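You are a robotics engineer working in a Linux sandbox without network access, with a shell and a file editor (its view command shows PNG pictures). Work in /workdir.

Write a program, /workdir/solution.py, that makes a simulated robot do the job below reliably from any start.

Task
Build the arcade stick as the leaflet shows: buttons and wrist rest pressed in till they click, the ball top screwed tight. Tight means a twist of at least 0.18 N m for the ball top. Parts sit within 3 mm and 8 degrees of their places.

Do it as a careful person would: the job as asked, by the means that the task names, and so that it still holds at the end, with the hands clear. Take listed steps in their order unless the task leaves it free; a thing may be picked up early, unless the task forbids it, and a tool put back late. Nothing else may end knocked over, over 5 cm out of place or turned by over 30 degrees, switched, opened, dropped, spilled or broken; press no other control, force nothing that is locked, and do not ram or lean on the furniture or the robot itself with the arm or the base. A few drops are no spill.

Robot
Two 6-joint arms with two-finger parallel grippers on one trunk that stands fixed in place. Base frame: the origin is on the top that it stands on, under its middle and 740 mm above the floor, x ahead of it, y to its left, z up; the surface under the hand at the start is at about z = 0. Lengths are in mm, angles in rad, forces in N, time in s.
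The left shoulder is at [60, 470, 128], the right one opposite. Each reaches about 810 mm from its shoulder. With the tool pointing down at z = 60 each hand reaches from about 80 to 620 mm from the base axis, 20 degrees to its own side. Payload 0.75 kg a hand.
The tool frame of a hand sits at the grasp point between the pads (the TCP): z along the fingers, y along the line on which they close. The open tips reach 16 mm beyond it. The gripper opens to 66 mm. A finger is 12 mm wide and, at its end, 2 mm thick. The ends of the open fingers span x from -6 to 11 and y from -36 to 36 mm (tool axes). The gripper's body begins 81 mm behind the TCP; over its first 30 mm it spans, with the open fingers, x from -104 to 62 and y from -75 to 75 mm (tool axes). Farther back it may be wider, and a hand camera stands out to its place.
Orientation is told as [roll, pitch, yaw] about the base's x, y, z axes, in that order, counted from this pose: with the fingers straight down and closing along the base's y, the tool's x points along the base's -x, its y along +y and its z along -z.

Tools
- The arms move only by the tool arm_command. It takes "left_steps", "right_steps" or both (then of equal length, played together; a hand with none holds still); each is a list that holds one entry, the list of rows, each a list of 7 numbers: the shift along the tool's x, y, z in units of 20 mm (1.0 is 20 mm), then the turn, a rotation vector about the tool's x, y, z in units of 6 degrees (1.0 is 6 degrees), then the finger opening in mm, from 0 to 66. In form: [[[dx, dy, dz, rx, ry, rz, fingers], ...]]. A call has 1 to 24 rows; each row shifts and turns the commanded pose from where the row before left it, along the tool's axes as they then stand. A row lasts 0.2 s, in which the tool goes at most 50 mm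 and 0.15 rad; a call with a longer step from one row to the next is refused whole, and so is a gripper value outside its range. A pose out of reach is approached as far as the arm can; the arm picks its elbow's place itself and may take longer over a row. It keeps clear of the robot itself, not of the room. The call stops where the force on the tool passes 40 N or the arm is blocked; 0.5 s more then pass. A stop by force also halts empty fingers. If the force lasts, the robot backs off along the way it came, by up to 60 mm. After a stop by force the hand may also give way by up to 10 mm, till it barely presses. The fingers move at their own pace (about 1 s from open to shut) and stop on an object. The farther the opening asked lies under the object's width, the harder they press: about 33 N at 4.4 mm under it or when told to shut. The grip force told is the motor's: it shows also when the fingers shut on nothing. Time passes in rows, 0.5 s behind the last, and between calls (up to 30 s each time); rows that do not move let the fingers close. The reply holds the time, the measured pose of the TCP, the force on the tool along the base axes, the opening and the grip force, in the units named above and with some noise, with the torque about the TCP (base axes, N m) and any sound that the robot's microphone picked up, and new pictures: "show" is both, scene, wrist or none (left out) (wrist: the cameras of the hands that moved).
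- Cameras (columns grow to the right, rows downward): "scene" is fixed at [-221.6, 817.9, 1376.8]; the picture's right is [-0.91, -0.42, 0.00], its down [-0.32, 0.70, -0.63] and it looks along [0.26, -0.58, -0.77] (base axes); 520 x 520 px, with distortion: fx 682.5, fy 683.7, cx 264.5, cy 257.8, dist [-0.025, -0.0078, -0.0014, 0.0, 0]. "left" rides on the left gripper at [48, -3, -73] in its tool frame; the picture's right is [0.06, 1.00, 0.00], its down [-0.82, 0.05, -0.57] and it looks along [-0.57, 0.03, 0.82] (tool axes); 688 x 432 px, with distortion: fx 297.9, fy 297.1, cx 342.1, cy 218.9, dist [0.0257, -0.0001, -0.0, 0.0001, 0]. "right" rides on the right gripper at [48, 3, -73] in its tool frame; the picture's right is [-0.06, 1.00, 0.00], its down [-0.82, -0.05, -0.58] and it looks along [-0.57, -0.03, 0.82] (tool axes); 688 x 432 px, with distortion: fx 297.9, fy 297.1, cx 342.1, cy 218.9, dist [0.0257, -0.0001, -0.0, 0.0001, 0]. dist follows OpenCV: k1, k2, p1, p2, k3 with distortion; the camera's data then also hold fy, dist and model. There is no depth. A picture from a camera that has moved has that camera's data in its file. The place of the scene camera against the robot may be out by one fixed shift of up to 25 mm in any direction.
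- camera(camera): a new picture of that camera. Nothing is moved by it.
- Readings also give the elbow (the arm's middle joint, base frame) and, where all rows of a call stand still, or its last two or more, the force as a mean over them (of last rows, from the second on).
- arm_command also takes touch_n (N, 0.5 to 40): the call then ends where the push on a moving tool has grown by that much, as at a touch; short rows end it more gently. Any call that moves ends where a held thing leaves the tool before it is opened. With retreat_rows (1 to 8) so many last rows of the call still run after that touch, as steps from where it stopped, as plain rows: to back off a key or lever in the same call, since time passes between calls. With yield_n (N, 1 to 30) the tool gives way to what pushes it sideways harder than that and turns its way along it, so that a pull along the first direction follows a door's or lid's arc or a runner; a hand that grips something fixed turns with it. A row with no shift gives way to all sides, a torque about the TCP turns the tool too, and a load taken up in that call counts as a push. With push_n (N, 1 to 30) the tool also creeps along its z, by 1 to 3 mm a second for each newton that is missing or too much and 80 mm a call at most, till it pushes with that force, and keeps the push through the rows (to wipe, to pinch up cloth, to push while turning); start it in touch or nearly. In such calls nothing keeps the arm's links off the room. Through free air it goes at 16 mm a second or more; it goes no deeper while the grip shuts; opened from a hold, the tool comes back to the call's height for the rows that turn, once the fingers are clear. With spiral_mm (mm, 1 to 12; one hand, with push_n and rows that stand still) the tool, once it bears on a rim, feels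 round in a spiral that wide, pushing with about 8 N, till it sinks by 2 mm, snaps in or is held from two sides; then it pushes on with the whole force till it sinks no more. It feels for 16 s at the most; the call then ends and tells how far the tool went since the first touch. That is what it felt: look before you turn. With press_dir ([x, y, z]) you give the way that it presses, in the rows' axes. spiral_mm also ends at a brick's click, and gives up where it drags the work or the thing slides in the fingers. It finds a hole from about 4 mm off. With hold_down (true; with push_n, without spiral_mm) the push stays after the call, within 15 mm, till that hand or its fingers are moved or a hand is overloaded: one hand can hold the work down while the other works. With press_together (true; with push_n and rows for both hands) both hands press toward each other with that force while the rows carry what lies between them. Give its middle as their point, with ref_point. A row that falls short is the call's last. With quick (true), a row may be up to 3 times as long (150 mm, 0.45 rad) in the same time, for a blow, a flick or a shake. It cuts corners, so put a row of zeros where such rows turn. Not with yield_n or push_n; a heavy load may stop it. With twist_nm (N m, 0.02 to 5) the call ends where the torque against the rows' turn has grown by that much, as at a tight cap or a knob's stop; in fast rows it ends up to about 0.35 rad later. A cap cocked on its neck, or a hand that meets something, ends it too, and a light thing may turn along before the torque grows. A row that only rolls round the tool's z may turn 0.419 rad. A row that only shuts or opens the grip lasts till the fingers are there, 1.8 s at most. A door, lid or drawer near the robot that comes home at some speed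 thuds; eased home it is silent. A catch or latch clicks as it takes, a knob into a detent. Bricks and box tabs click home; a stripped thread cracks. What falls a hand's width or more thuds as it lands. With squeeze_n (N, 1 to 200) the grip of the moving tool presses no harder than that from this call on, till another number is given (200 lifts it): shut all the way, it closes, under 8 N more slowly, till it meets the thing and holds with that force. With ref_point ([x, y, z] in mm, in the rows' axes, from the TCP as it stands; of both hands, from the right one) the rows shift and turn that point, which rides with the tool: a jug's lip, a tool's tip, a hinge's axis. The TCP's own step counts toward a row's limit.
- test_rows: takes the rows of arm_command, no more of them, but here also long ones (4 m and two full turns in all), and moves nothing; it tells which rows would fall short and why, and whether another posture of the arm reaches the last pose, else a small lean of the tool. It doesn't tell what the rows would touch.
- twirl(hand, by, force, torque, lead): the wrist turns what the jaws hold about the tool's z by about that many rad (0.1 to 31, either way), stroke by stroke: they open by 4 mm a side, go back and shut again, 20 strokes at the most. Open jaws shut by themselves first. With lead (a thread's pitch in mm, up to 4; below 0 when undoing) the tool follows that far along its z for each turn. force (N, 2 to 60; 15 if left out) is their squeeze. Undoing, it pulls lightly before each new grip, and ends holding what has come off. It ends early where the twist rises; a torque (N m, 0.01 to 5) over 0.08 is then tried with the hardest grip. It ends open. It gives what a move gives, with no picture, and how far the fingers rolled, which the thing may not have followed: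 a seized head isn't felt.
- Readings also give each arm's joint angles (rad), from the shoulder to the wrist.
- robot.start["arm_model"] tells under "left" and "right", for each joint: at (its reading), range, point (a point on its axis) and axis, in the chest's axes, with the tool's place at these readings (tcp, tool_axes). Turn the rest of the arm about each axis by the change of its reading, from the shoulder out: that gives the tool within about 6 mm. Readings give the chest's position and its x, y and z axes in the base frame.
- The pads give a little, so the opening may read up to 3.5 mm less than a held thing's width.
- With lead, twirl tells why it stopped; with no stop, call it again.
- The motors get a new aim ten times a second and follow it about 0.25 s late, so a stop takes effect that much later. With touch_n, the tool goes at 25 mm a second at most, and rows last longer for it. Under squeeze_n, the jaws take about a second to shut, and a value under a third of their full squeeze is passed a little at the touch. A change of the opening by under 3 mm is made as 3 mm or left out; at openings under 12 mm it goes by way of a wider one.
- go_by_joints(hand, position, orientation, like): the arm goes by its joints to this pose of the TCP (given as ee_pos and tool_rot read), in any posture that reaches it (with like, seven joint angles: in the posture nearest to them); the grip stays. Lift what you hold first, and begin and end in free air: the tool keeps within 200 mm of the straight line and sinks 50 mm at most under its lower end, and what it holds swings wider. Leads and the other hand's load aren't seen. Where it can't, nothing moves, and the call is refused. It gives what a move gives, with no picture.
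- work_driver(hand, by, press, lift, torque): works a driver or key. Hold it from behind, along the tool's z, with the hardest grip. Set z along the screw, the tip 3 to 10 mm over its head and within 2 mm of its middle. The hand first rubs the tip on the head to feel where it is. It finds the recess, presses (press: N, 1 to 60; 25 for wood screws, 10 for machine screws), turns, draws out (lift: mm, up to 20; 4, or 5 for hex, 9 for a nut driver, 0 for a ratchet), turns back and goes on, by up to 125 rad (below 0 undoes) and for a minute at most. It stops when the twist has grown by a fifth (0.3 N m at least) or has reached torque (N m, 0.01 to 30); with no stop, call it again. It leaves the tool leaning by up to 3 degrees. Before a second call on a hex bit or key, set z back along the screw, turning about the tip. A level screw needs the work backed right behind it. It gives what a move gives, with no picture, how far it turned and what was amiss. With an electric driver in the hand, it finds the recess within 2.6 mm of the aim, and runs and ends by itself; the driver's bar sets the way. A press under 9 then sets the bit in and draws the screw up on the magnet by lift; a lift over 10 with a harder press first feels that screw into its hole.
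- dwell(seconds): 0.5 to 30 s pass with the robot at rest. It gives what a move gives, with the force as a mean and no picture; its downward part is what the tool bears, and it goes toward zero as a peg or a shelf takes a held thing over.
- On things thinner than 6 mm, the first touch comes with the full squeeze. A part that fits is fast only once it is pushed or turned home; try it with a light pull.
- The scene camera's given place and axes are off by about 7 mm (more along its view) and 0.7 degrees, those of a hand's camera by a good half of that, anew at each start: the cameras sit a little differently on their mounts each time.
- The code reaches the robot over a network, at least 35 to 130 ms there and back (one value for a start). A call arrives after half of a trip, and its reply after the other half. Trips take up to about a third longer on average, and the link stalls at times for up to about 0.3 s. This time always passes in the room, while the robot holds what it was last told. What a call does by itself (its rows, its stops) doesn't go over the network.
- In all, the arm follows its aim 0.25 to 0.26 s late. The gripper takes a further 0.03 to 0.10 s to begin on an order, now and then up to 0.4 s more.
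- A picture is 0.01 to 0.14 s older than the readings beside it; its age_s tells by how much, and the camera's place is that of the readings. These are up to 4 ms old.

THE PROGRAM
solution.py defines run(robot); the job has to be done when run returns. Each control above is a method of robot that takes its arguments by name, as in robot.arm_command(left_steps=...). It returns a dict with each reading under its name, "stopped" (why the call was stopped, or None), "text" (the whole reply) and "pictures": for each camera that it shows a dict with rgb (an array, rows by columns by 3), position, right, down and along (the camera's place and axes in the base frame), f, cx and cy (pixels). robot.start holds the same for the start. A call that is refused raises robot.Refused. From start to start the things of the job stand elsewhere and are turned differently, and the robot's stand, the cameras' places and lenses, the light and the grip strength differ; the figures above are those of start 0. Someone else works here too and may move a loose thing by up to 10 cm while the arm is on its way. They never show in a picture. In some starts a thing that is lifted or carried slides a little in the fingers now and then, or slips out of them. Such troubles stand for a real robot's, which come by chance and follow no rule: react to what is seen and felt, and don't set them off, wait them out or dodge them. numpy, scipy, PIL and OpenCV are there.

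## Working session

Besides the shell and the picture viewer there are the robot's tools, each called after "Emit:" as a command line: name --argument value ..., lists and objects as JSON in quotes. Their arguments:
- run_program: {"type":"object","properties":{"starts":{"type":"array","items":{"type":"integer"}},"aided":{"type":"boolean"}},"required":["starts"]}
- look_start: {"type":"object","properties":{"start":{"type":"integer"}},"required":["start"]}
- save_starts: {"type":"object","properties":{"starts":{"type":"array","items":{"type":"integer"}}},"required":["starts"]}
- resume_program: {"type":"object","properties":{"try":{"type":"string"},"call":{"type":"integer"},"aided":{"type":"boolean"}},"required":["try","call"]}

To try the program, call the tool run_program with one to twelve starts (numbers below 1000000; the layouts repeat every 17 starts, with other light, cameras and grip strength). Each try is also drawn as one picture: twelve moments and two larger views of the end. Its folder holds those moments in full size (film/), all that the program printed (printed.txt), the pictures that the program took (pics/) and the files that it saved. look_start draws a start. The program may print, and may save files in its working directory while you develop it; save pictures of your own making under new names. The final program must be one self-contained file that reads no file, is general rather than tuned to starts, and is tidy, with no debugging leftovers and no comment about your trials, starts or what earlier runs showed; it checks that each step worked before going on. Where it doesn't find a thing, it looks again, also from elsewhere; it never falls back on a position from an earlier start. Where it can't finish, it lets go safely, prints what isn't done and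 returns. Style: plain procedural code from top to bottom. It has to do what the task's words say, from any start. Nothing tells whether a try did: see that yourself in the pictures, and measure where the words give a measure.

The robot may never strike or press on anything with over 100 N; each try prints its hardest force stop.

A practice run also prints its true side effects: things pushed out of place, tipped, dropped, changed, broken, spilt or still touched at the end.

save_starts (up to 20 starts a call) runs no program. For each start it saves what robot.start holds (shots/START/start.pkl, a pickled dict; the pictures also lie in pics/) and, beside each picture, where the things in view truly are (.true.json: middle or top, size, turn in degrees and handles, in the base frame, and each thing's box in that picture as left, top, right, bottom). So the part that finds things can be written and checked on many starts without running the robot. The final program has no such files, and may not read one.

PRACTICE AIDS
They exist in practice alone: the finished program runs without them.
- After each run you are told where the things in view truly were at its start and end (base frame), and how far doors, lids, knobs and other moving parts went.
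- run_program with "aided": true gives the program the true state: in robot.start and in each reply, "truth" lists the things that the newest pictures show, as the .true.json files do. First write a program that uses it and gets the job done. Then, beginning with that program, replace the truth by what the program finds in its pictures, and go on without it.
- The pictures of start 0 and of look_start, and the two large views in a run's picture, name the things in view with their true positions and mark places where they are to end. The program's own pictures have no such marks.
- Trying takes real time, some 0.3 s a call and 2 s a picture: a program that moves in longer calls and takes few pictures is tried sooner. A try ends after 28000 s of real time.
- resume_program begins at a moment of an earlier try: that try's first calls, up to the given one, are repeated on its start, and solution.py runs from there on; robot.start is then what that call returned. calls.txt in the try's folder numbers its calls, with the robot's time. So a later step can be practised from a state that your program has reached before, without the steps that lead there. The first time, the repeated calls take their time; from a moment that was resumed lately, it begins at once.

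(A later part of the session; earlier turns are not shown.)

Emit:
run_program --starts '[2,7]' --aided true

```text
start 2: the program ran to its end; ended at 1012 s after 649 calls; force stops 0; side effects: none; picture: runs/024_start2/film.png
truly, at the start (base frame, mm): arcade stick case middle [324.0, -161.0, 44.0], turned -91.0 degrees; lever sleeve middle [193.0, -248.0, 13.0], turned 47.0 degrees; dust disc middle [324.0, -351.0, 28.0], turned -91.0 degrees; arcade button middle [222.0, 73.0, 12.0], turned -41.0 degrees; arcade button middle [148.0, -303.0, 12.0], turned 96.0 degrees; arcade button middle [81.0, -49.0, 12.0], turned -127.0 degrees; arcade button middle [135.0, -150.0, 12.0], turned -141.0 degrees; arcade button middle [150.0, 45.0, 12.0], turned -85.0 degrees; arcade button middle [458.0, -5.0, 12.0], turned 169.0 degrees; menu button middle [300.0, 119.0, 12.0], turned 104.0 degrees; menu button middle [379.0, 67.0, 12.0], turned -59.0 degrees; wrist rest middle [473.0, -162.0, 8.0], turned -95.0 degrees; ball top middle [439.0, -202.0, 17.0], turned -34.0 degrees; solid state drive middle [325.0, 232.0, 54.0], turned -90.0 degrees; solid state drive middle [325.0, 275.0, 54.0], turned -90.0 degrees; processor middle [240.0, 255.0, 28.0], turned -90.0 degrees
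truly, at the end (base frame, mm): arcade stick case middle [322.0, -160.0, 44.0], turned -91.0 degrees; lever sleeve middle [331.0, -82.0, 63.0], turned 62.0 degrees; dust disc middle [331.0, -82.0, 51.0], turned -109.0 degrees; arcade button middle [337.0, -180.0, 46.0], turned -129.0 degrees; arcade button middle [351.0, -214.0, 46.0], turned 124.0 degrees; arcade button middle [351.0, -251.0, 46.0], turned -39.0 degrees; arcade button middle [299.0, -173.0, 46.0], turned 148.0 degrees; arcade button middle [313.0, -209.0, 46.0], turned -69.0 degrees; arcade button middle [313.0, -246.0, 46.0], turned -56.0 degrees; menu button middle [389.0, -115.0, 46.0], turned 98.0 degrees; menu button middle [389.0, -152.0, 46.0], turned -9.0 degrees; wrist rest middle [256.0, -159.0, 54.0], turned -90.0 degrees; ball top middle [330.0, -82.0, 93.0], turned -33.0 degrees; solid state drive middle [325.0, 275.0, 54.0], turned -90.0 degrees; thumb nut middle [324.0, 318.0, 29.0], turned -90.0 degrees; peg holder middle [324.0, -350.0, 17.0], turned -91.0 degrees
e [ 0.7  0.4  7.3  0.2 -0.1 -0. ] F[1.1 1.3 6.5]
 572/v66 set_on_stud True
 574/v66 twist True 4.70 q6 2.09 T 0.07 w32.7 [333.8 -86.5 105.3] F[1.8 0.4 4.3]
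 576/v66 twist True -4.70 q6 -2.59 T -0.02 w45.6 [332.4 -89.   98.8] F[0.1 1.  1.8]
 585/v66 twist True 4.70 q6 2.09 T 0.00 w32.7 [330.9 -88.3 103.8] F[-0.1  1.3 -0.3]
 587/v66 twist True -4.69 q6 -2.59 T -0.01 w45.6 [332.9 -88.2 105.5] F[ 1.3  1.1 -0.3]
 596/v66 twist True 4.70 q6 2.09 T 0.01 w32.7 [329.5 -83.4 105.2] F[-1.7 -1.9 -0.7]
 598/v66 twist True -4.69 q6 -2.59 T -0.01 w45.6 [333.4 -85.4 105.6] F[-1.9 -3.  -0.8]
 605/v66 twist True 4.70 q6 2.08 T 0.04 w32.7 [329.6 -83.9 103.7] F[ 0.6  3.4 -2.7]
 607/v66 twist True -4.68 q6 -2.59 T -0.02 w45.6 [334.7 -88.9 105.2] F[ 1.5  1.6 -1.1]
 613/v66 twist True 4.70 q6 2.10 T -0.02 w32.7 [330.1 -84.1 102.4] F[-3.3 -1.9  1.2]
 615/v66 twist True -4.70 q6 -2.59 T -0.02 w45.6 [335.1 -85.9 102.7] F[-3.1 -3.7 -1. ]
 617/v66 twist True 4.70 q6 2.10 T 0.00 w32.7 [330.  -82.9 101.8] F[-2.5 -0.2 -0.6]
 619/v66 twist True -4.71 q6 -2.60 T -0.01 w45.6 [335.7 -86.1 102. ] F[-0.8 -0.1 -1. ]
 621/v66 twist True 4.70 q6 2.09 T 0.04 w32.7 [330.3 -83.1 101.3] F[-1.4  1.   0.8]
 623/v66 twist True -4.69 q6 -2.59 T -0.03 w45.6 [335.7 -86.3 101.7] F[0.9 0.4 0.1]
 625/v66 twist True 4.70 q6 2.09 T 0.01 w32.7 [330.7 -84.  101. ] F[-1.3  0.7  3.6]
 627/v66 twist True -4.70 q6 -2.59 T -0.02 w45.6 [335.2 -85.9 101.2] F[-2.  -0.8  0. ]
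   ! 629 arm_command stopped in row 4 (right hand): the torque grew by the amount asked; the commanded pose is now the measured one
 629/v66 twist False 4.70 q6 -2.03 T -0.10 w32.7 [334.1 -85.6 101.2] F[ 0.6  1.2 -0.2]
 630/v66 twist True 0.05 q6 -2.02 T 0.17 w32.7 [334.1 -85.6 101.2] F[0.5 0.5 0.4]
 631/v66 twist True 0.05 q6 -1.97 T 0.17 w32.7 [334.1 -85.7 101.2] F[ 0.4 -1.   0.3]
 632/v66 twist True 0.05 q6 -1.92 T 0.23 w32.7 [334.1 -85.8 101.2] F[ 0.7 -1.4  0.6]
 633/v66 twist True 0.05 q6 -1.88 T 0.30 w32.7 [334.1 -85.9 101.2] F[-1.7 -4.  -0.2]
 634/v66 twist True 0.05 q6 -1.84 T 0.30 w32.7 [334.1 -86.  101.2] F[-2.8 -4.7 -0.2]
 635/v66 twist True 0.05 q6 -1.79 T 0.32 w32.7 [334.1 -86.1 101.2] F[-2.2 -3.8  0. ]
 636/v66 twist True 0.05 q6 -1.74 T 0.38 w32.7 [333.8 -86.5 101.2] F[-2.  -4.7 -0.5]
 637/v66 twist True 0.05 q6 -1.70 T 0.37 w32.7 [333.7 -86.6 101.3] F[-2.1 -4.4 -0.4]
 641/v66 screw_on True
 643/v67 see_case [-1.9  1.8  0.9] [-0.5  0.6  1. ]
 643/v67 is_seated True
 643/v67 make_fast True
The arcade stick is built.
end 649 1012.4 427

start 7: the program ran to its end; ended at 1358 s after 868 calls; force stops 1, the hardest at 42 N; side effects: none; picture: runs/024_start7/film.png
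truly, at the start (base frame, mm): arcade stick case middle [310.0, -150.0, 44.0], turned -90.0 degrees; lever sleeve middle [461.0, -268.0, 29.0], turned -170.0 degrees; dust disc middle [308.0, -358.0, 28.0], turned -106.0 degrees; arcade button middle [103.0, -196.0, 12.0], turned -158.0 degrees; arcade button middle [124.0, -51.0, 12.0], turned 134.0 degrees; arcade button middle [396.0, 16.0, 12.0], turned 174.0 degrees; arcade button middle [187.0, 76.0, 12.0], turned -41.0 degrees; arcade button middle [251.0, 140.0, 12.0], turned -10.0 degrees; arcade button middle [419.0, 111.0, 12.0], turned 120.0 degrees; menu button middle [270.0, 84.0, 12.0], turned -172.0 degrees; menu button middle [348.0, 147.0, 12.0], turned 117.0 degrees; wrist rest middle [459.0, -185.0, 8.0], turned -92.0 degrees; ball top middle [167.0, -137.0, 16.0], turned 26.0 degrees; solid state drive middle [325.0, 232.0, 54.0], turned -90.0 degrees; peg holder middle [308.0, -358.0, 17.0], turned -106.0 degrees; solid state drive middle [325.0, 275.0, 54.0], turned -90.0 degrees
truly, at the end (base frame, mm): arcade stick case middle [310.0, -150.0, 44.0], turned -90.0 degrees; lever sleeve middle [318.0, -71.0, 63.0], turned 151.0 degrees; dust disc middle [317.0, -72.0, 51.0], turned -78.0 degrees; arcade button middle [302.0, -199.0, 46.0], turned 70.0 degrees; arcade button middle [302.0, -236.0, 46.0], turned -147.0 degrees; arcade button middle [288.0, -164.0, 46.0], turned 101.0 degrees; arcade button middle [340.0, -241.0, 46.0], turned -42.0 degrees; arcade button middle [326.0, -170.0, 46.0], turned -37.0 degrees; arcade button middle [340.0, -204.0, 46.0], turned 147.0 degrees; menu button middle [377.0, -105.0, 46.0], turned 121.0 degrees; menu button middle [377.0, -142.0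, 46.0], turned -155.0 degrees; wrist rest middle [244.0, -150.0, 54.0], turned 90.0 degrees; ball top middle [318.0, -72.0, 93.0], turned -147.0 degrees; memory bar middle [285.0, 365.0, 31.0], turned -90.0 degrees; thumb nut middle [277.0, 318.0, 29.0], turned -90.0 degrees; solid state drive middle [325.0, 275.0, 54.0], turned -90.0 degrees
 794/v88 lower False [-0.  -0.5 11.3  0.2 -0.1  0.1] F[-1.1 -2.1  9.6]
 806/v88 lower False [ 0.9 -0.5  6.8  0.1 -0.1 -0.2] F[ 0.   0.7 10.8]
 806/v88 set_on_stud True
 808/v88 twist True 4.70 q6 2.09 T 0.05 w32.7 [316.9 -68.7 106. ] F[0.9 1.4 9.5]
 810/v88 twist True -4.69 q6 -2.59 T -0.03 w45.8 [315.9 -68.7 102.8] F[-2.2 -3.5 -0.5]
 819/v88 twist True 4.70 q6 2.08 T 0.06 w32.7 [316.6 -68.3 104.7] F[ 1.8  4.4 -3.4]
 821/v88 twist True -4.68 q6 -2.58 T -0.04 w45.8 [316.9 -70.5 106. ] F[ 1.   1.5 -1.9]
 825/v88 twist True 4.70 q6 2.08 T 0.04 w32.7 [317.  -69.1 104.2] F[-1.3 -2.7  1.2]
 827/v88 twist True -4.69 q6 -2.59 T -0.04 w45.8 [317.9 -68.4 103.4] F[-0.4 -1.8 -0.1]
 829/v88 twist True 4.70 q6 2.09 T 0.03 w32.7 [316.5 -68.5 102.7] F[-0.4  0.7  0.1]
 831/v88 twist True -4.70 q6 -2.59 T 0.01 w45.8 [317.5 -69.1 103.2] F[-1.1 -2.  -1.3]
 833/v88 twist True 4.70 q6 2.09 T 0.04 w32.9 [317.  -68.9 102.5] F[-1.1 -3.2 -0.2]
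 835/v88 twist True -4.70 q6 -2.60 T 0.03 w45.8 [317.2 -68.6 103.4] F[-1.3 -3.5 -0.5]
 837/v88 twist True 4.70 q6 2.09 T 0.03 w32.9 [316.4 -67.8 102.2] F[-0.1  0.4  0. ]
 839/v88 twist True -4.70 q6 -2.59 T -0.01 w45.8 [317.6 -68.4 103.1] F[-0.5 -0.6  0. ]
 841/v88 twist True 4.70 q6 2.09 T 0.04 w33.1 [316.8 -68.5 102.6] F[ 0.4 -0.3  3.7]
 843/v88 twist True -4.69 q6 -2.59 T 0.02 w46.0 [317.6 -68.  103.3] F[-0.5  0.1 -1. ]
 845/v88 twist True 4.70 q6 2.10 T 0.07 w32.9 [316.5 -67.9 102.5] F[ 0.  -0.1  0.4]
 847/v88 twist True -4.71 q6 -2.59 T 0.00 w46.0 [317.4 -68.2 102.9] F[-1.6 -1.  -0.6]
   ! 849 arm_command stopped in row 3 (right hand): the torque grew by the amount asked; the commanded pose is now the measured one
 849/v88 twist False 4.70 q6 -2.30 T -0.17 w33.1 [318.  -68.8 102.7] F[ 0.7  2.9 -1. ]
 850/v88 twist True 0.05 q6 -2.30 T 0.18 w33.1 [318.  -68.8 102.7] F[-1.7 -2.8  0.7]
 851/v88 twist True 0.05 q6 -2.25 T 0.20 w33.1 [318.  -68.8 102.7] F[0.9 0.1 4.4]
 852/v88 twist True 0.05 q6 -2.21 T 0.22 w33.1 [318.  -68.8 102.7] F[ 0.  -0.5  2. ]
 853/v88 twist True 0.05 q6 -2.16 T 0.22 w33.1 [318.  -68.9 102.7] F[-0.8 -3.2 -0.6]
 854/v88 twist True 0.05 q6 -2.11 T 0.29 w33.1 [318.  -68.9 102.7] F[0.1 0.4 2.2]
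 855/v88 twist True 0.05 q6 -2.07 T 0.32 w33.1 [318.  -69.  102.7] F[2.2 2.  2.9]
 856/v88 twist True 0.05 q6 -2.02 T 0.40 w33.1 [318.  -69.  102.7] F[ 0.6 -0.9  0.6]
 860/v88 screw_on True
 862/v89 see_case [0.3 0.3 0.9] [-0.3 -0.3  0.3]
 862/v89 is_seated True
 862/v89 make_fast True
The arcade stick is built.
end 868 1357.9 543
```

```bash
cd /workdir; ls runs | tail -3
```

```text
023_start3
024_start2
024_start7
```

```bash
cd /workdir
cp solution.py dev/sol_024.py; grep -v " twist " runs/024_start7/printed.txt | cut -c1-170
```

```text
== 0 white menu button call 40 t67 [268.4  86.9  12.3]z[0.0, 0.0, 1.0]
 40/v16 plan_grasp right [ 0. -9. 75.] 46.76
 42/v17 look_closely [269.   86.5  12. ]z[0.0, 0.0, 1.0]
 52/v17 pick False w46.9 None
 52/v17 plan_grasp right [  0. -17. 120.] 46.80
 56/v19 look_closely None
 56/v19 pick False w65.9 None
 62/v21 follow_case False
 62/v21 search [269.1  87.   11.9]z[0.0, 0.0, 1.0]
 62/v21 plan_grasp right [  0. -17. 120.] 46.80
 66/v22 look_closely [268.9  86.3  12.2]z[0.0, 0.0, 1.0]
 74/v22 pick True w26.4 [ 3.4  0.  14.9]z[-0.3, 0.01, -0.95]
 78/v23 measure_hold [ 2.1 -0.  16. ]z[-0.31, 0.01, -0.95]
 78/v23 see_case [-0.1 -0.3  1.4] [-0.4 -0.3 -0.1]
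 91/v23 lower True [ 0.4  0.4 10.4  0.2  0.   0. ] F[1.5 2.6 2.2]
 93/v23 insert True
 95/v24 see_case [-0.2 -0.6  1.1] [-0.4 -0.3 -0.1]
 95/v24 is_seated True
   ! 106 arm_command heard: snap
 107/v24 press True
 107/v24 make_fast True
== 1 green menu button call 107 t177 [345.7 151.4  11.3]z[0.0, 0.0, 1.0]
 107/v24 plan_grasp left [  0.   0. -75.] 46.76
 111/v25 look_closely [345.8 150.6  12.5]z[0.0, 0.0, 1.0]
 122/v25 pick True w25.5 [ 3.5  0.  13.8]z[0.0, 0.0, -1.0]
 123/v26 measure_hold [ 3.2  0.2 14.5]z[-0.0, 0.0, -1.0]
 123/v26 plan_setting [141.1  23.8  27. ]z[0.0, 0.0, -1.0]
 131/v26 plan_grasp right [  0.   0. 105.] 46.80
 134/v27 look_closely [137.7  24.   11.2]z[-0.0, -0.0, 1.0]
 143/v27 pick True w25.6 [ 4.1  0.  17.1]z[-0.0, -0.0, -1.0]
 147/v28 measure_hold [ 3.6 -0.  16.8]z[-0.0, -0.0, -1.0]
 147/v28 see_case [-0.2 -0.5  0.2] [ 0.  -0.8  0.2]
 160/v28 lower True [ 0.1  0.6 10.  -0.  -0.1 -0.3] F[-1.1  0.4  1.6]
 162/v28 insert True
 164/v29 see_case [ 0.1 -0.3  0.2] [-0.2 -0.6  0.3]
 164/v29 is_seated True
   ! 176 arm_command heard: snap
 177/v29 press True
 177/v29 make_fast True
== 2 blue arcade button call 177 t283 [248.5 143.2  11.5]z[0.0, 0.0, 1.0]
 177/v29 plan_grasp right [ -0. -26.  75.] 52.76
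 181/v30 look_closely [249.7 144.5  12.1]z[0.0, 0.0, 1.0]
 192/v30 pick True w31.4 [ 6.2  0.  13.4]z[-0.43, 0.0, -0.9]
 196/v31 measure_hold [ 6.3 -0.  13.5]z[-0.45, 0.0, -0.89]
 196/v31 see_case [-0.  -0.8  0.9] [-0.  -0.3  0.1]
 208/v31 lower False [ 0.6  0.8 14.5  0.3 -0.2 -0. ] F[ 3.9  2.9 -1.4]
   ! 209 arm_command stopped in row 2 (right hand): it sank and bears again, or is held from two sides; the commanded pose is now the measured one
 209/v31 feel_for_seat [ 328.  -165.1   70.1] F[-3.8 -4.2  6.6] w31.5 the right tool went since the first touch: [0.0, 0.2, -6.3] stopped in row 2 (right hand): it sank a
 212/v31 insert True
 214/v32 see_case [-0.  -0.5  1.4] [-0.1 -0.3 -0.1]
 214/v32 is_seated True
   ! 220 arm_command heard: snap
 221/v32 press True
 221/v32 make_fast True
== 3 yellow arcade button call 221 t347 [417.9 116.1  11. ]z[0.0, 0.0, 1.0]
 221/v32 plan_grasp left [  0.   0. -45.] 52.76
 225/v33 look_closely [417.5 115.6  12.7]z[0.0, 0.0, 1.0]
 236/v33 pick True w32.1 [ 5.   0.  14.3]z[0.0, 0.0, -1.0]
 237/v34 measure_hold [ 4.2  0.1 15.1]z[-0.01, 0.0, -1.0]
 237/v34 plan_setting [142.1  23.9  27.6]z[0.01, 0.0, -1.0]
 245/v34 plan_grasp right [  0.   0. 105.] 52.80
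 248/v35 look_closely [137.7  22.1  11.5]z[-0.0, -0.0, 1.0]
 254/v35 pick True w31.5 [ 1.8  0.  13.5]z[0.0, 0.0, -1.0]
 258/v36 measure_hold [ 2.6 -0.2 13.6]z[-0.0, 0.0, -1.0]
 258/v36 see_case [-0.1 -0.2  0.6] [ 0.  -0.7  0.1]
 271/v36 lower True [0.6 0.4 8.3 0.1 0.1 0. ] F[ 0.3 -0.1  1. ]
 273/v36 insert True
 275/v37 see_case [-0.  -0.4  0.1] [ 0.  -0.6  0.1]
 275/v37 is_seated True
   ! 281 arm_command heard: snap
 282/v37 press True
 282/v37 make_fast True
== 4 red arcade button call 282 t441 [185.6  78.4  11. ]z[0.0, 0.0, 1.0]
 282/v37 plan_grasp right [ 0.  0. 75.] 52.76
 286/v38 look_closely [186.   77.4  11.7]z[0.0, 0.0, 1.0]
 295/v38 pick True w31.7 [ 3.6  0.  14.7]z[-0.0, 0.0, -1.0]
 299/v39 measure_hold [ 2.4 -0.3 15.1]z[-0.0, 0.0, -1.0]
 299/v39 see_case [-0.3 -0.5  0.3] [-0.  -0.6  0.1]
 312/v39 lower True [-0.1  0.6 10.8 -0.1  0.1  0. ] F[0.5 1.  1.5]
 314/v39 insert True
 316/v40 see_case None
 316/v40 is_seated False
 318/v41 see_case [-0.2 -0.7  0.2] [ 0.1 -0.6  0.2]
 318/v41 is_seated True
   ! 323 arm_command heard: snap
 324/v41 press True
 324/v41 make_fast True
== 5 red arcade button call 324 t499 [395.2  19.3  12.2]z[0.0, 0.0, 1.0]
 324/v41 plan_grasp right [ 0. -9. 75.] 52.76
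 328/v42 look_closely [395.4  19.5  12. ]z[0.0, 0.0, 1.0]
 333/v42 pick True w31.4 [ 4.2  0.  14. ]z[-0.15, -0.0, -0.99]
 337/v43 measure_hold [ 3.6 -0.1 13.3]z[-0.15, -0.0, -0.99]
 337/v43 see_case [-0.3 -0.2  0.8] [ 0.  -0.2  0.1]
 346/v43 lower True [ 0.4 -0.5 10.1 -0.3 -0.3  0.1] F[ 0.5 -1.3  0.6]
 348/v43 insert True
 350/v44 see_case [-0.1 -0.1  0.7] [-0.  -0.2  0.1]
 350/v44 is_seated True
   ! 361 arm_command heard: snap
 362/v44 press True
 362/v44 make_fast True
== 6 blue arcade button call 362 t553 [ 104.1 -194.7   11.2]z[0.0, 0.0, 1.0]
 362/v44 plan_grasp right [ 0.  0. 75.] 52.76
 364/v45 look_closely [ 103.8 -194.6   11.6]z[0.0, 0.0, 1.0]
 369/v45 pick True w31.5 [ 2.1  0.  13.2]z[0.0, -0.0, -1.0]
 370/v46 measure_hold [ 2.2 -0.2 13.9]z[0.01, -0.0, -1.0]
 370/v46 plan_setting [ 139.  -237.8   26.4]z[-0.01, -0.01, -1.0]
 376/v46 plan_grasp right [ 0.  0. 75.] 52.80
 378/v47 look_closely [ 138.1 -241.3   12. ]z[-0.0, -0.0, 1.0]
 383/v47 pick True w31.5 [ 2.6  0.  14.2]z[0.0, -0.0, -1.0]
 384/v48 measure_hold [ 2.6 -0.1 15. ]z[0.02, -0.0, -1.0]
 384/v48 plan_setting [ 139.3 -237.5   27.5]z[-0.01, -0.01, -1.0]
 390/v48 plan_grasp right [ 0.  0. 75.] 52.76
 392/v49 look_closely [ 137.6 -239.8   11.9]z[-0.0, -0.0, 1.0]
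 397/v49 pick True w31.5 [ 2.   0.  13.7]z[0.0, -0.0, -1.0]
 398/v50 measure_hold [ 1.8 -0.2 14.3]z[0.01, -0.0, -1.0]
 398/v50 plan_setting [ 138.8 -238.2   26.8]z[-0.0, -0.01, -1.0]
 404/v50 plan_grasp right [ 0.  0. 75.] 52.80
 406/v51 look_closely [ 137.4 -242.    11.9]z[0.0, 0.0, 1.0]
 414/v51 pick True w31.5 [ 2.7  0.  14.3]z[0.0, 0.01, -1.0]
 415/v52 measure_hold [ 2.5 -0.1 15.1]z[0.01, 0.01, -1.0]
 415/v52 plan_setting [ 139.3 -237.6   27.6]z[-0.01, -0.01, -1.0]
 421/v52 plan_grasp right [ 0.  0. 75.] 52.77
 423/v53 look_closely [ 136.7 -241.4   11.9]z[-0.0, -0.0, 1.0]
 429/v53 pick True w31.7 [ 3.3  0.  14.4]z[-0.0, 0.0, -1.0]
 430/v54 measure_hold [ 3.2 -0.2 15.2]z[0.01, 0.0, -1.0]
 430/v54 plan_setting [ 139.5 -237.1   27.7]z[-0.0, -0.01, -1.0]
 436/v54 plan_grasp right [ 0.  0. 75.] 52.80
 438/v55 look_closely [ 137.2 -241.    11.9]z[-0.0, -0.0, 1.0]
 444/v55 pick True w31.5 [ 3.9  0.  14.7]z[0.0, 0.0, -1.0]
 445/v56 measure_hold [ 2.9 -0.1 15.3]z[0.02, 0.0, -1.0]
 445/v56 plan_setting [ 139.5 -237.2   27.8]z[-0.01, -0.01, -1.0]
 451/v56 plan_grasp right [ 0.  0. 75.] 52.78
 453/v57 look_closely [ 137.4 -239.8   12. ]z[0.0, -0.0, 1.0]
 458/v57 pick True w31.5 [ 3.2  0.  14.6]z[-0.0, 0.0, -1.0]
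 459/v58 measure_hold [ 2.6 -0.2 15.2]z[0.01, 0.0, -1.0]
 459/v58 plan_setting [ 139.3 -237.5   27.7]z[-0.01, -0.01, -1.0]
 465/v58 plan_grasp right [ 0.  0. 75.] 52.79
 467/v59 look_closely [ 137.  -240.8   11.7]z[0.0, -0.0, 1.0]
 472/v59 pick True w31.5 [ 2.2  0.  13.9]z[0.0, -0.0, -1.0]
 473/v60 measure_hold [ 2.2 -0.1 14.5]z[0.02, -0.0, -1.0]
 473/v60 plan_setting [ 139.1 -237.8   27. ]z[-0.0, -0.02, -1.0]
 479/v60 plan_grasp right [ 0.  0. 75.] 52.79
 481/v61 look_closely [ 136.8 -240.1   11.7]z[-0.0, 0.0, 1.0]
 492/v61 pick True w31.5 [ 3.8  0.  16.2]z[-0.0, -0.0, -1.0]
 496/v62 measure_hold [ 3.3 -0.3 15.9]z[-0.01, -0.0, -1.0]
 496/v62 see_case [-0.1 -0.5  0.5] [-0.1 -0.6  0.1]
 509/v62 lower True [-0.1  0.5  9.8  0.   0.   0.1] F[0.2 0.6 1.9]
 511/v62 insert True
 513/v63 see_case None
 513/v63 is_seated False
 515/v64 see_case [ 0.2 -0.1  1. ] [-0.3  0.   0.1]
 515/v64 is_seated True
   ! 523 arm_command heard: snap
 524/v64 press True
 524/v64 make_fast True
== 7 yellow arcade button call 524 t782 [123.8 -49.   11.9]z[0.0, 0.0, 1.0]
 524/v64 plan_grasp right [ 0.  0. 60.] 52.80
 526/v65 look_closely [124.  -50.   11.8]z[0.0, 0.0, 1.0]
 532/v65 pick True w31.5 [ 3.   0.  14.1]z[-0.0, 0.0, -1.0]
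 536/v66 measure_hold [ 2.8 -0.1 14.4]z[-0.0, 0.0, -1.0]
 536/v66 see_case [-0.2 -0.4  2.3] [ 0.3 -1.8 -0. ]
 545/v66 lower False [ 0.4  1.  19.4  0.1 -0.  -0.2] F[0.  0.  0.6]
 546/v66 feel_for_seat [ 300.2 -232.1   67.2] F[ 0.7 -1.1  9. ] w31.5 the right tool went since the first touch: [-0.8, -1.0, 0.0]
 549/v66 insert True
 551/v67 see_case [-0.4  1.3  0.4] [-0.1 -0.7  0.1]
 551/v67 is_seated True
   ! 559 arm_command heard: snap
 560/v67 press True
 560/v67 make_fast True
== 8 wrist rest call 560 t850 [ 460.5 -180.4    8. ]z[0.0, 0.0, 1.0]
 560/v67 plan_grasp right [ 0.  0. 90.] 33.00
 562/v68 look_closely [ 462.1 -263.8   29.1]z[0.0, 0.0, 1.0]
 571/v68 pick True w12.0 [ 3.4  0.  18.4]z[-0.0, -0.0, -1.0]
 572/v69 measure_hold [ 3.4 -0.1 18.2]z[-0.02, -0.0, -1.0]
 572/v69 plan_setting [ 501.  -431.8   32. ]z[0.02, -0.0, -1.0]
 580/v69 plan_grasp right [ 0.  0. 88.] 49.00
 584/v70 look_closely [ 460.  -180.5    8. ]z[0.0, 0.0, 1.0]
 594/v70 pick False w48.8 None
 594/v70 plan_grasp right [  0.   0. -91.] 49.00
 598/v71 look_closely [ 459.5 -182.9    8. ]z[0.0, 0.0, 1.0]
 607/v71 pick True w26.8 [ 3.4  0.  14.5]z[0.0, 0.01, -1.0]
 611/v72 measure_hold [ 1.6  0.  14.5]z[0.0, 0.01, -1.0]
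 611/v72 see_case [ 0.1 -0.2  2. ] [-0.6 -0.6  0.1]
 622/v72 lower True [-0.6 -0.2  1.4  0.2  0.3 -0. ] F[0.  0.  4.3]
 624/v72 insert True
 626/v73 see_case [0.4 0.  2.1] [-0.7 -0.6  0.2]
 626/v73 is_seated True
 640/v73 press False
 642/v74 see_case [ 0.3 -0.5  1.3] [-0.4 -0.1  0.1]
 642/v74 is_seated True
 653/v74 press False
 653/v74 make_fast False
 655/v75 see_case [ 0.1 -0.   1.5] [-0.5 -0.3  0.2]
 655/v75 is_seated True
   ! 667 arm_command stopped in row 3 (right hand): the force on the tool passed its limit at 42 N (the readings are from after the stop); the commanded pose is now the m
 669/v75 press False
 671/v76 see_case [-0.1 -0.1  1.9] [-0.7 -0.3 -0. ]
 671/v76 is_seated True
   ! 681 arm_command heard: snap
 682/v76 press True
 682/v76 make_fast True
== 9 sleeve call 682 t1031 [ 497.4 -432.2   13.3]z[-0.0, 0.0, 1.0]
 682/v76 plan_grasp right [0. 0. 0.] 33.00
 684/v77 look_closely [ 497.4 -432.1   13. ]z[-0.0, 0.0, 1.0]
 695/v77 pick True w12.0 [ 2.5  0.  17.6]z[-0.0, -0.0, -1.0]
 698/v78 measure_hold [ 2.3 -0.1 17.2]z[-0.02, -0.0, -1.0]
 698/v78 see_case [ 0.3 -0.3  2.6] [-1.1 -0.4 -0. ]
 721/v78 lower True [ 0.5  0.2  2.5  0.4 -0.2 -0. ] F[1.8 0.9 1.8]
 723/v78 insert True
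 725/v79 see_case [ 0.4 -0.3 -0. ] [-0.1 -0.3  0.1]
 725/v79 is_seated True
 725/v79 make_fast True
== 10 dust disc call 725 t1090 [ 310.2 -355.7   28.8]z[0.0, 0.0, 1.0]
 725/v79 plan_grasp right [ 0.  0. 30.] 58.00
 727/v80 look_closely [ 310.  -356.5   29.1]z[0.0, 0.0, 1.0]
 738/v80 pick True w37.4 [ 2.6  0.  13.2]z[-0.0, -0.0, -1.0]
 740/v81 measure_hold [ 3.5 -0.  13. ]z[-0.0, -0.0, -1.0]
 740/v81 see_case [ 0.3 -0.2  2.6] [-1.2 -0.5 -0. ]
 757/v81 lower False [ 0.1  0.7 22.7  0.  -0.  -0.1] F[-1.2 -1.8  4.5]
   ! 758 arm_command stopped in row 2 (right hand): it sank and bears again, or is held from two sides; the commanded pose is now the measured one
 758/v81 feel_for_seat [320.5 -63.8  67.2] F[-0.8 -1.6  6.8] w37.4 the right tool went since the first touch: [0.6, 1.5, -19.7] stops so far: 1, the hardest at 42 N stopp
 761/v81 insert True
 763/v82 see_case [ 0.3 -0.1  2.5] [-1.1 -0.4  0. ]
 763/v82 is_seated True
 763/v82 make_fast True
== 11 ball top call 763 t1144 [ 167.3 -135.4   15.9]z[0.0, 0.0, 1.0]
 763/v82 plan_grasp right [0. 0. 0.] 53.87
 765/v83 find_hole 0.00 None
 765/v83 look_closely [ 166.6 -135.4   17.2]z[0.0, 0.0, 1.0]
 770/v83 pick True w32.7 [-0.3  0.   5.8]z[0.0, -0.0, -1.0]
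 773/v84 measure_hold [0.2 0.1 5.6]z[0.0, -0.0, -1.0]
 773/v84 find_hole 0.00 None
 775/v85 find_hole 1.6608918 [ 0.4  0.7 -0.5]
 777/v86 find_hole 1.6300893 [ 0.4  0.7 -0.5]
 780/v87 find_hole 1.6138792 [ 0.4  0.7 -0.5]
 781/v87 inspect_ball True [0.2 0.1 5.6]z[0.01, -0.0, -1.0]
 783/v88 measure_hold [0.2 0.1 6.1]z[0.01, -0.0, -1.0]
 783/v88 see_case [ 0.3 -0.3  2.4] [-0.9 -0.6  0.1]
 794/v88 lower False [-0.  -0.5 11.3  0.2 -0.1  0.1] F[-1.1 -2.1  9.6]
 806/v88 lower False [ 0.9 -0.5  6.8  0.1 -0.1 -0.2] F[ 0.   0.7 10.8]
 806/v88 set_on_stud True
   ! 849 arm_command stopped in row 3 (right hand): the torque grew by the amount asked; the commanded pose is now the measured one
 860/v88 screw_on True
 862/v89 see_case [0.3 0.3 0.9] [-0.3 -0.3  0.3]
 862/v89 is_seated True
 862/v89 make_fast True
The arcade stick is built.
end 868 1357.9 543
```

```bash
cd /workdir && grep -v " twist " runs/024_start2/printed.txt | grep -v "insert True\|is_seated True\|make_fast True\|press True\|heard: snap" | cut -c1-150
```

```text
== 0 white menu button call 39 t65 [302.4 115.8  12.5]z[0.0, 0.0, 1.0]
 39/v16 plan_grasp right [  0. -17.  75.] 46.76
 43/v18 look_closely None
 43/v18 pick False w65.9 None
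 49/v20 follow_case False
 49/v20 search [302.2 115.9  12.2]z[0.0, 0.0, 1.0]
 49/v20 plan_grasp right [  0. -17.  75.] 46.76
 52/v21 look_closely [303.1 116.   12.4]z[0.0, 0.0, 1.0]
 58/v21 pick True w25.4 [ 6.3  0.  15.3]z[-0.3, 0.0, -0.95]
 62/v22 measure_hold [ 3.4 -0.  16.4]z[-0.3, 0.0, -0.95]
 62/v22 see_case [-0.   0.2  0.2] [-0.   0.5  0.1]
 75/v22 lower True [ 0.2  0.2 10.9  0.1 -0.3 -0.4] F[-0.2  0.5  1.3]
 79/v23 see_case [0.1 0.1 0.2] [-0.   0.5  0.1]
== 1 green menu button call 92 t152 [380.7  62.3  12.3]z[0.0, 0.0, 1.0]
 92/v23 plan_grasp right [  0. -17.  60.] 46.80
 96/v24 look_closely [381.   62.7  11.6]z[0.0, 0.0, 1.0]
 102/v24 pick True w25.4 [ 5.3  0.  14.1]z[-0.3, 0.01, -0.96]
 106/v25 measure_hold [ 4.1 -0.  15.1]z[-0.3, 0.01, -0.96]
 106/v25 see_case [ 0.1  0.1 -0. ] [0.1 0.3 0.1]
 118/v25 lower False [-0.5  0.4 13.6  0.4 -0.1  0. ] F[-3.4 -1.4  1.9]
 119/v25 feel_for_seat [ 390.1 -156.8   67.3] F[ 0.5 -3.5  8.5] w25.4 the right tool went since the first touch: [-0.3, 0.8, 0.1]
 124/v26 see_case [0.4 0.4 0.4] [-0.1  0.2  0.4]
== 2 blue arcade button call 132 t222 [224.   69.9  12.6]z[0.0, 0.0, 1.0]
 132/v26 plan_grasp right [  0.   0. 135.] 52.76
 134/v27 look_closely [224.   70.4  12.2]z[0.0, 0.0, 1.0]
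 145/v27 pick True w31.6 [ 3.4  0.  16.1]z[-0.0, 0.0, -1.0]
 149/v28 measure_hold [ 3.1  0.1 14.6]z[-0.01, 0.0, -1.0]
 149/v28 see_case [0.2 0.2 0.6] [ 0.8 -0.6  0.1]
 156/v28 lower True [ 0.4  0.3 10.4 -0.  -0.  -0.1] F[1.4 1.3 2.5]
 160/v29 see_case [0.3 0.2 0. ] [0.2 0.3 0.2]
== 3 yellow arcade button call 168 t275 [ 145.8 -304.2   12.5]z[0.0, 0.0, 1.0]
 168/v29 plan_grasp right [ 0.  9. 60.] 52.80
 170/v30 look_closely [ 146.  -303.8   12.8]z[0.0, 0.0, 1.0]
 175/v30 pick True w31.3 [ 2.3  0.  13.6]z[0.15, 0.0, -0.99]
 179/v31 measure_hold [ 1.9 -0.  14. ]z[0.15, 0.0, -0.99]
 179/v31 see_case [0.5 0.7 0.2] [0.2 0.2 0.1]
 192/v31 lower True [-0.1  0.1  9.9  0.1 -0.   0.1] F[0.3 1.2 3.1]
 196/v32 see_case [0.1 0.3 0. ] [0.1 0.3 0.1]
== 4 red arcade button call 203 t320 [ 82.4 -49.6  12.7]z[0.0, 0.0, 1.0]
 203/v32 plan_grasp right [  0.  26. -30.] 52.80
 205/v33 look_closely [ 82.5 -49.6  13.3]z[0.0, 0.0, 1.0]
 213/v33 pick True w31.6 [ 0.5  0.  15.2]z[0.44, 0.0, -0.9]
 217/v34 measure_hold [ 0.5  0.  14.7]z[0.43, 0.0, -0.9]
 217/v34 see_case None
 220/v35 measure_hold [ 0.7 -0.  14.4]z[0.42, 0.0, -0.91]
 220/v35 see_case [0.2 0.4 0. ] [0.1 0.3 0.1]
 233/v35 lower True [ 0.4  0.2  9.9  0.1 -0.   0.1] F[0.1 1.1 1.7]
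 237/v36 see_case [0.5 0.5 0.1] [-0.1 -0.   0.2]
== 5 red arcade button call 243 t378 [ 134.4 -151.    12. ]z[0.0, 0.0, 1.0]
 243/v36 plan_grasp right [ 0.  0. 75.] 52.76
 245/v37 look_closely [ 134.4 -150.5   12.5]z[0.0, 0.0, 1.0]
 254/v37 pick True w31.3 [ 3.3  0.  14.1]z[0.0, -0.0, -1.0]
 258/v38 measure_hold [ 2.6  0.  14.5]z[-0.0, -0.0, -1.0]
 258/v38 see_case [0.1 0.4 0. ] [0.2 0.4 0.1]
 271/v38 lower True [ 0.2 -1.   9.2  0.  -0.1 -0.1] F[0.6 1.1 0.9]
 275/v39 see_case [0.6 0.3 0.1] [0.1 0.3 0. ]
== 6 blue arcade button call 282 t431 [152.   43.2  12.6]z[0.0, 0.0, 1.0]
 282/v39 plan_grasp right [ 0.  0. 90.] 52.80
 284/v40 look_closely [152.1  43.5  12.4]z[0.0, 0.0, 1.0]
 295/v40 pick True w31.6 [ 5.7  0.  16.9]z[-0.01, 0.0, -1.0]
 299/v41 measure_hold [ 5.2  0.  16.5]z[-0.01, 0.0, -1.0]
 299/v41 see_case [0.3 0.3 0.8] [-0.1 -0.7  0. ]
 308/v41 lower True [-0.5  0.4 10.2 -0.2 -0.   0.3] F[1.7 1.8 2. ]
 312/v42 see_case [0.1 0.3 0.4] [-0.2 -0.   0.2]
== 7 yellow arcade button call 319 t483 [459.2 -10.6  12.2]z[0.0, 0.0, 1.0]
 319/v42 plan_grasp right [  0. -17.  45.] 52.76
 323/v43 look_closely [459.3 -10.6  11.3]z[0.0, 0.0, 1.0]
 333/v43 pick False w52.7 None
 333/v43 plan_grasp right [  0. -17.   0.] 52.80
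 335/v44 look_closely [459.1 -10.5  11.3]z[0.0, 0.0, 1.0]
 343/v44 pick True w31.3 [ 3.5  0.  11. ]z[-0.3, 0.0, -0.96]
 347/v45 measure_hold [ 1.5  0.1 12. ]z[-0.31, 0.0, -0.95]
 347/v45 see_case [ 0.3 -0.   0.4] [-0.5 -0.3  0.2]
 360/v45 lower True [-1.3  1.   9.3 -0.   0.1  0.2] F[-0.4  2.2  2.9]
 364/v46 see_case [-0.1  2.2 -0.4] [-0.1 -0.   0.1]
== 8 wrist rest call 376 t561 [ 472.6 -167.4    8. ]z[0.0, 0.0, 1.0]
 376/v46 plan_grasp right [ 0.  0. 85.] 43.00
 379/v47 look_closely [ 473.2 -168.1    8. ]z[0.0, 0.0, 1.0]
 384/v47 pick True w26.7 [ 2.8  0.  12.7]z[0.0, -0.0, -1.0]
 388/v48 measure_hold [ 3.  -0.  12.7]z[0.0, -0.0, -1.0]
 388/v48 see_case [0.2 0.5 0.8] [-0.5  0.6  0.1]
 399/v48 lower True [ 0.3 -0.7  1.1  0.   0.1 -0.2] F[-0.1 -0.4  4.4]
 403/v49 see_case [0.6 0.8 0.2] [-0.4  0.8  0.1]
== 9 sleeve call 411 t608 [ 191.9 -250.2   13.6]z[0.0, 0.0, 1.0]
 411/v49 plan_grasp right [0. 0. 0.] 33.00
 413/v50 look_closely [ 192.7 -249.8   13.3]z[0.0, 0.0, 1.0]
 418/v50 pick True w11.9 [ 2.9  0.  15.1]z[0.0, -0.0, -1.0]
 421/v51 measure_hold [ 1.6 -0.1 18.1]z[-0.06, -0.0, -1.0]
 421/v51 see_case [-0.   0.4  0.5] [-0.1  1.   0.1]
 438/v51 lower False [ 0.8 -0.  21.   0.2 -0.1  0.1] F[-0.7  0.6  5.3]
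   ! 439 arm_command stopped in row 2 (right hand): it sank and bears again, or is held from two sides; the commanded pose is now the measured one
 439/v51 feel_for_seat [337.4 -86.4  78.5] F[0.6 0.6 4.4] w11.9 the right tool went since the first touch: [0.4, 0.0, -6.0] stopped in row 2 (right ha
 445/v52 see_case [0.3 0.6 1.5] [-0.6  0.4  0. ]
== 10 dust disc call 445 t656 [ 321.9 -354.5   28. ]z[0.0, 0.0, 1.0]
 445/v52 plan_grasp right [ 0.  0. 60.] 58.00
 447/v53 look_closely [ 322.2 -354.4   27.6]z[0.0, 0.0, 1.0]
 454/v53 pick True w35.1 [ 3.3  0.  10.8]z[0.0, 0.0, -1.0]
 457/v54 measure_hold [ 2.2  0.1 10.9]z[0.01, 0.0, -1.0]
 457/v54 see_case [0.2 0.5 0.9] [-0.5  0.4  0.1]
 479/v54 lower True [ 0.5 -0.5  7.6  0.   0.1  0.3] F[0.6 1.  0.7]
 483/v55 see_case [0.1 0.5 1.6] [-0.7  0.4 -0. ]
== 11 ball top call 483 t705 [ 438.9 -207.6   16.2]z[0.0, 0.0, 1.0]
 483/v55 plan_grasp right [   0.    0. -180.] 53.87
 486/v56 find_hole 0.8158672 [ 1.  -0.1  0.1]
 486/v56 look_closely [ 432.7 -206.6   17.9]z[-0.99, 0.09, -0.07]
 486/v56 pick False w65.9 None
 486/v56 plan_grasp right [  0. -17. 175.] 53.87
 488/v57 find_hole 1.0252237 [ 1.  -0.1  0. ]
 488/v57 look_closely [ 433.8 -206.8   18.6]z[-1.0, 0.09, -0.04]
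 499/v57 pick True w32.7 [0.2 0.  5.3]z[-0.94, 0.0, 0.33]
 500/v58 measure_hold [ 0.5 -0.1  5.9]z[-0.94, 0.0, 0.33]
 500/v58 plan_setting [134.8 -97.7  21.9]z[0.59, 0.34, -0.73]
 509/v58 plan_grasp right [ 0. 26. 30.] 53.87
 513/v59 find_hole 0.00 None
 513/v59 look_closely [139.3 -93.5  18.3]z[0.79, 0.46, 0.4]
 520/v59 pick True w32.7 [-0.3  0.   7.2]z[-0.65, -0.0, -0.76]
 521/v60 measure_hold [-0.   0.   6.5]z[-0.65, -0.0, -0.76]
 521/v60 plan_setting [135.9 -75.6  21.2]z[0.33, 0.56, -0.76]
 529/v60 plan_grasp right [ 0.  0. 75.] 53.86
 533/v61 find_hole 0.00 None
 533/v61 look_closely [140.7 -69.6  18.1]z[-0.0, -0.01, 1.0]
 543/v61 pick True w32.7 [0.  0.  6.5]z[0.01, -0.0, -1.0]
 546/v62 measure_hold [ 0.3 -0.1  5.6]z[0.01, -0.0, -1.0]
 546/v62 find_hole 0.00 None
 548/v63 find_hole 1.5823743 [ 0.4  0.7 -0.5]
 550/v64 find_hole 1.5753222 [ 0.4  0.7 -0.5]
 553/v65 find_hole 1.6162155 [ 0.4  0.7 -0.5]
 554/v65 inspect_ball True [ 0.3 -0.1  5.6]z[0.0, -0.01, -1.0]
 556/v66 measure_hold [ 0.3 -0.2  5.8]z[0.0, -0.01, -1.0]
 556/v66 see_case [-0.1  0.   1.2] [-0.7  0.6  0.1]
 560/v66 lower False [ 0.7  0.8 14.8  0.2 -0.2 -0.1] F[0.2 0.  0.6]
 572/v66 lower False [ 0.7  0.4  7.3  0.2 -0.1 -0. ] F[1.1 1.3 6.5]
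 572/v66 set_on_stud True
   ! 629 arm_command stopped in row 4 (right hand): the torque grew by the amount asked; the commanded pose is now the measured one
 641/v66 screw_on True
 643/v67 see_case [-1.9  1.8  0.9] [-0.5  0.6  1. ]
The arcade stick is built.
end 649 1012.4 427
```

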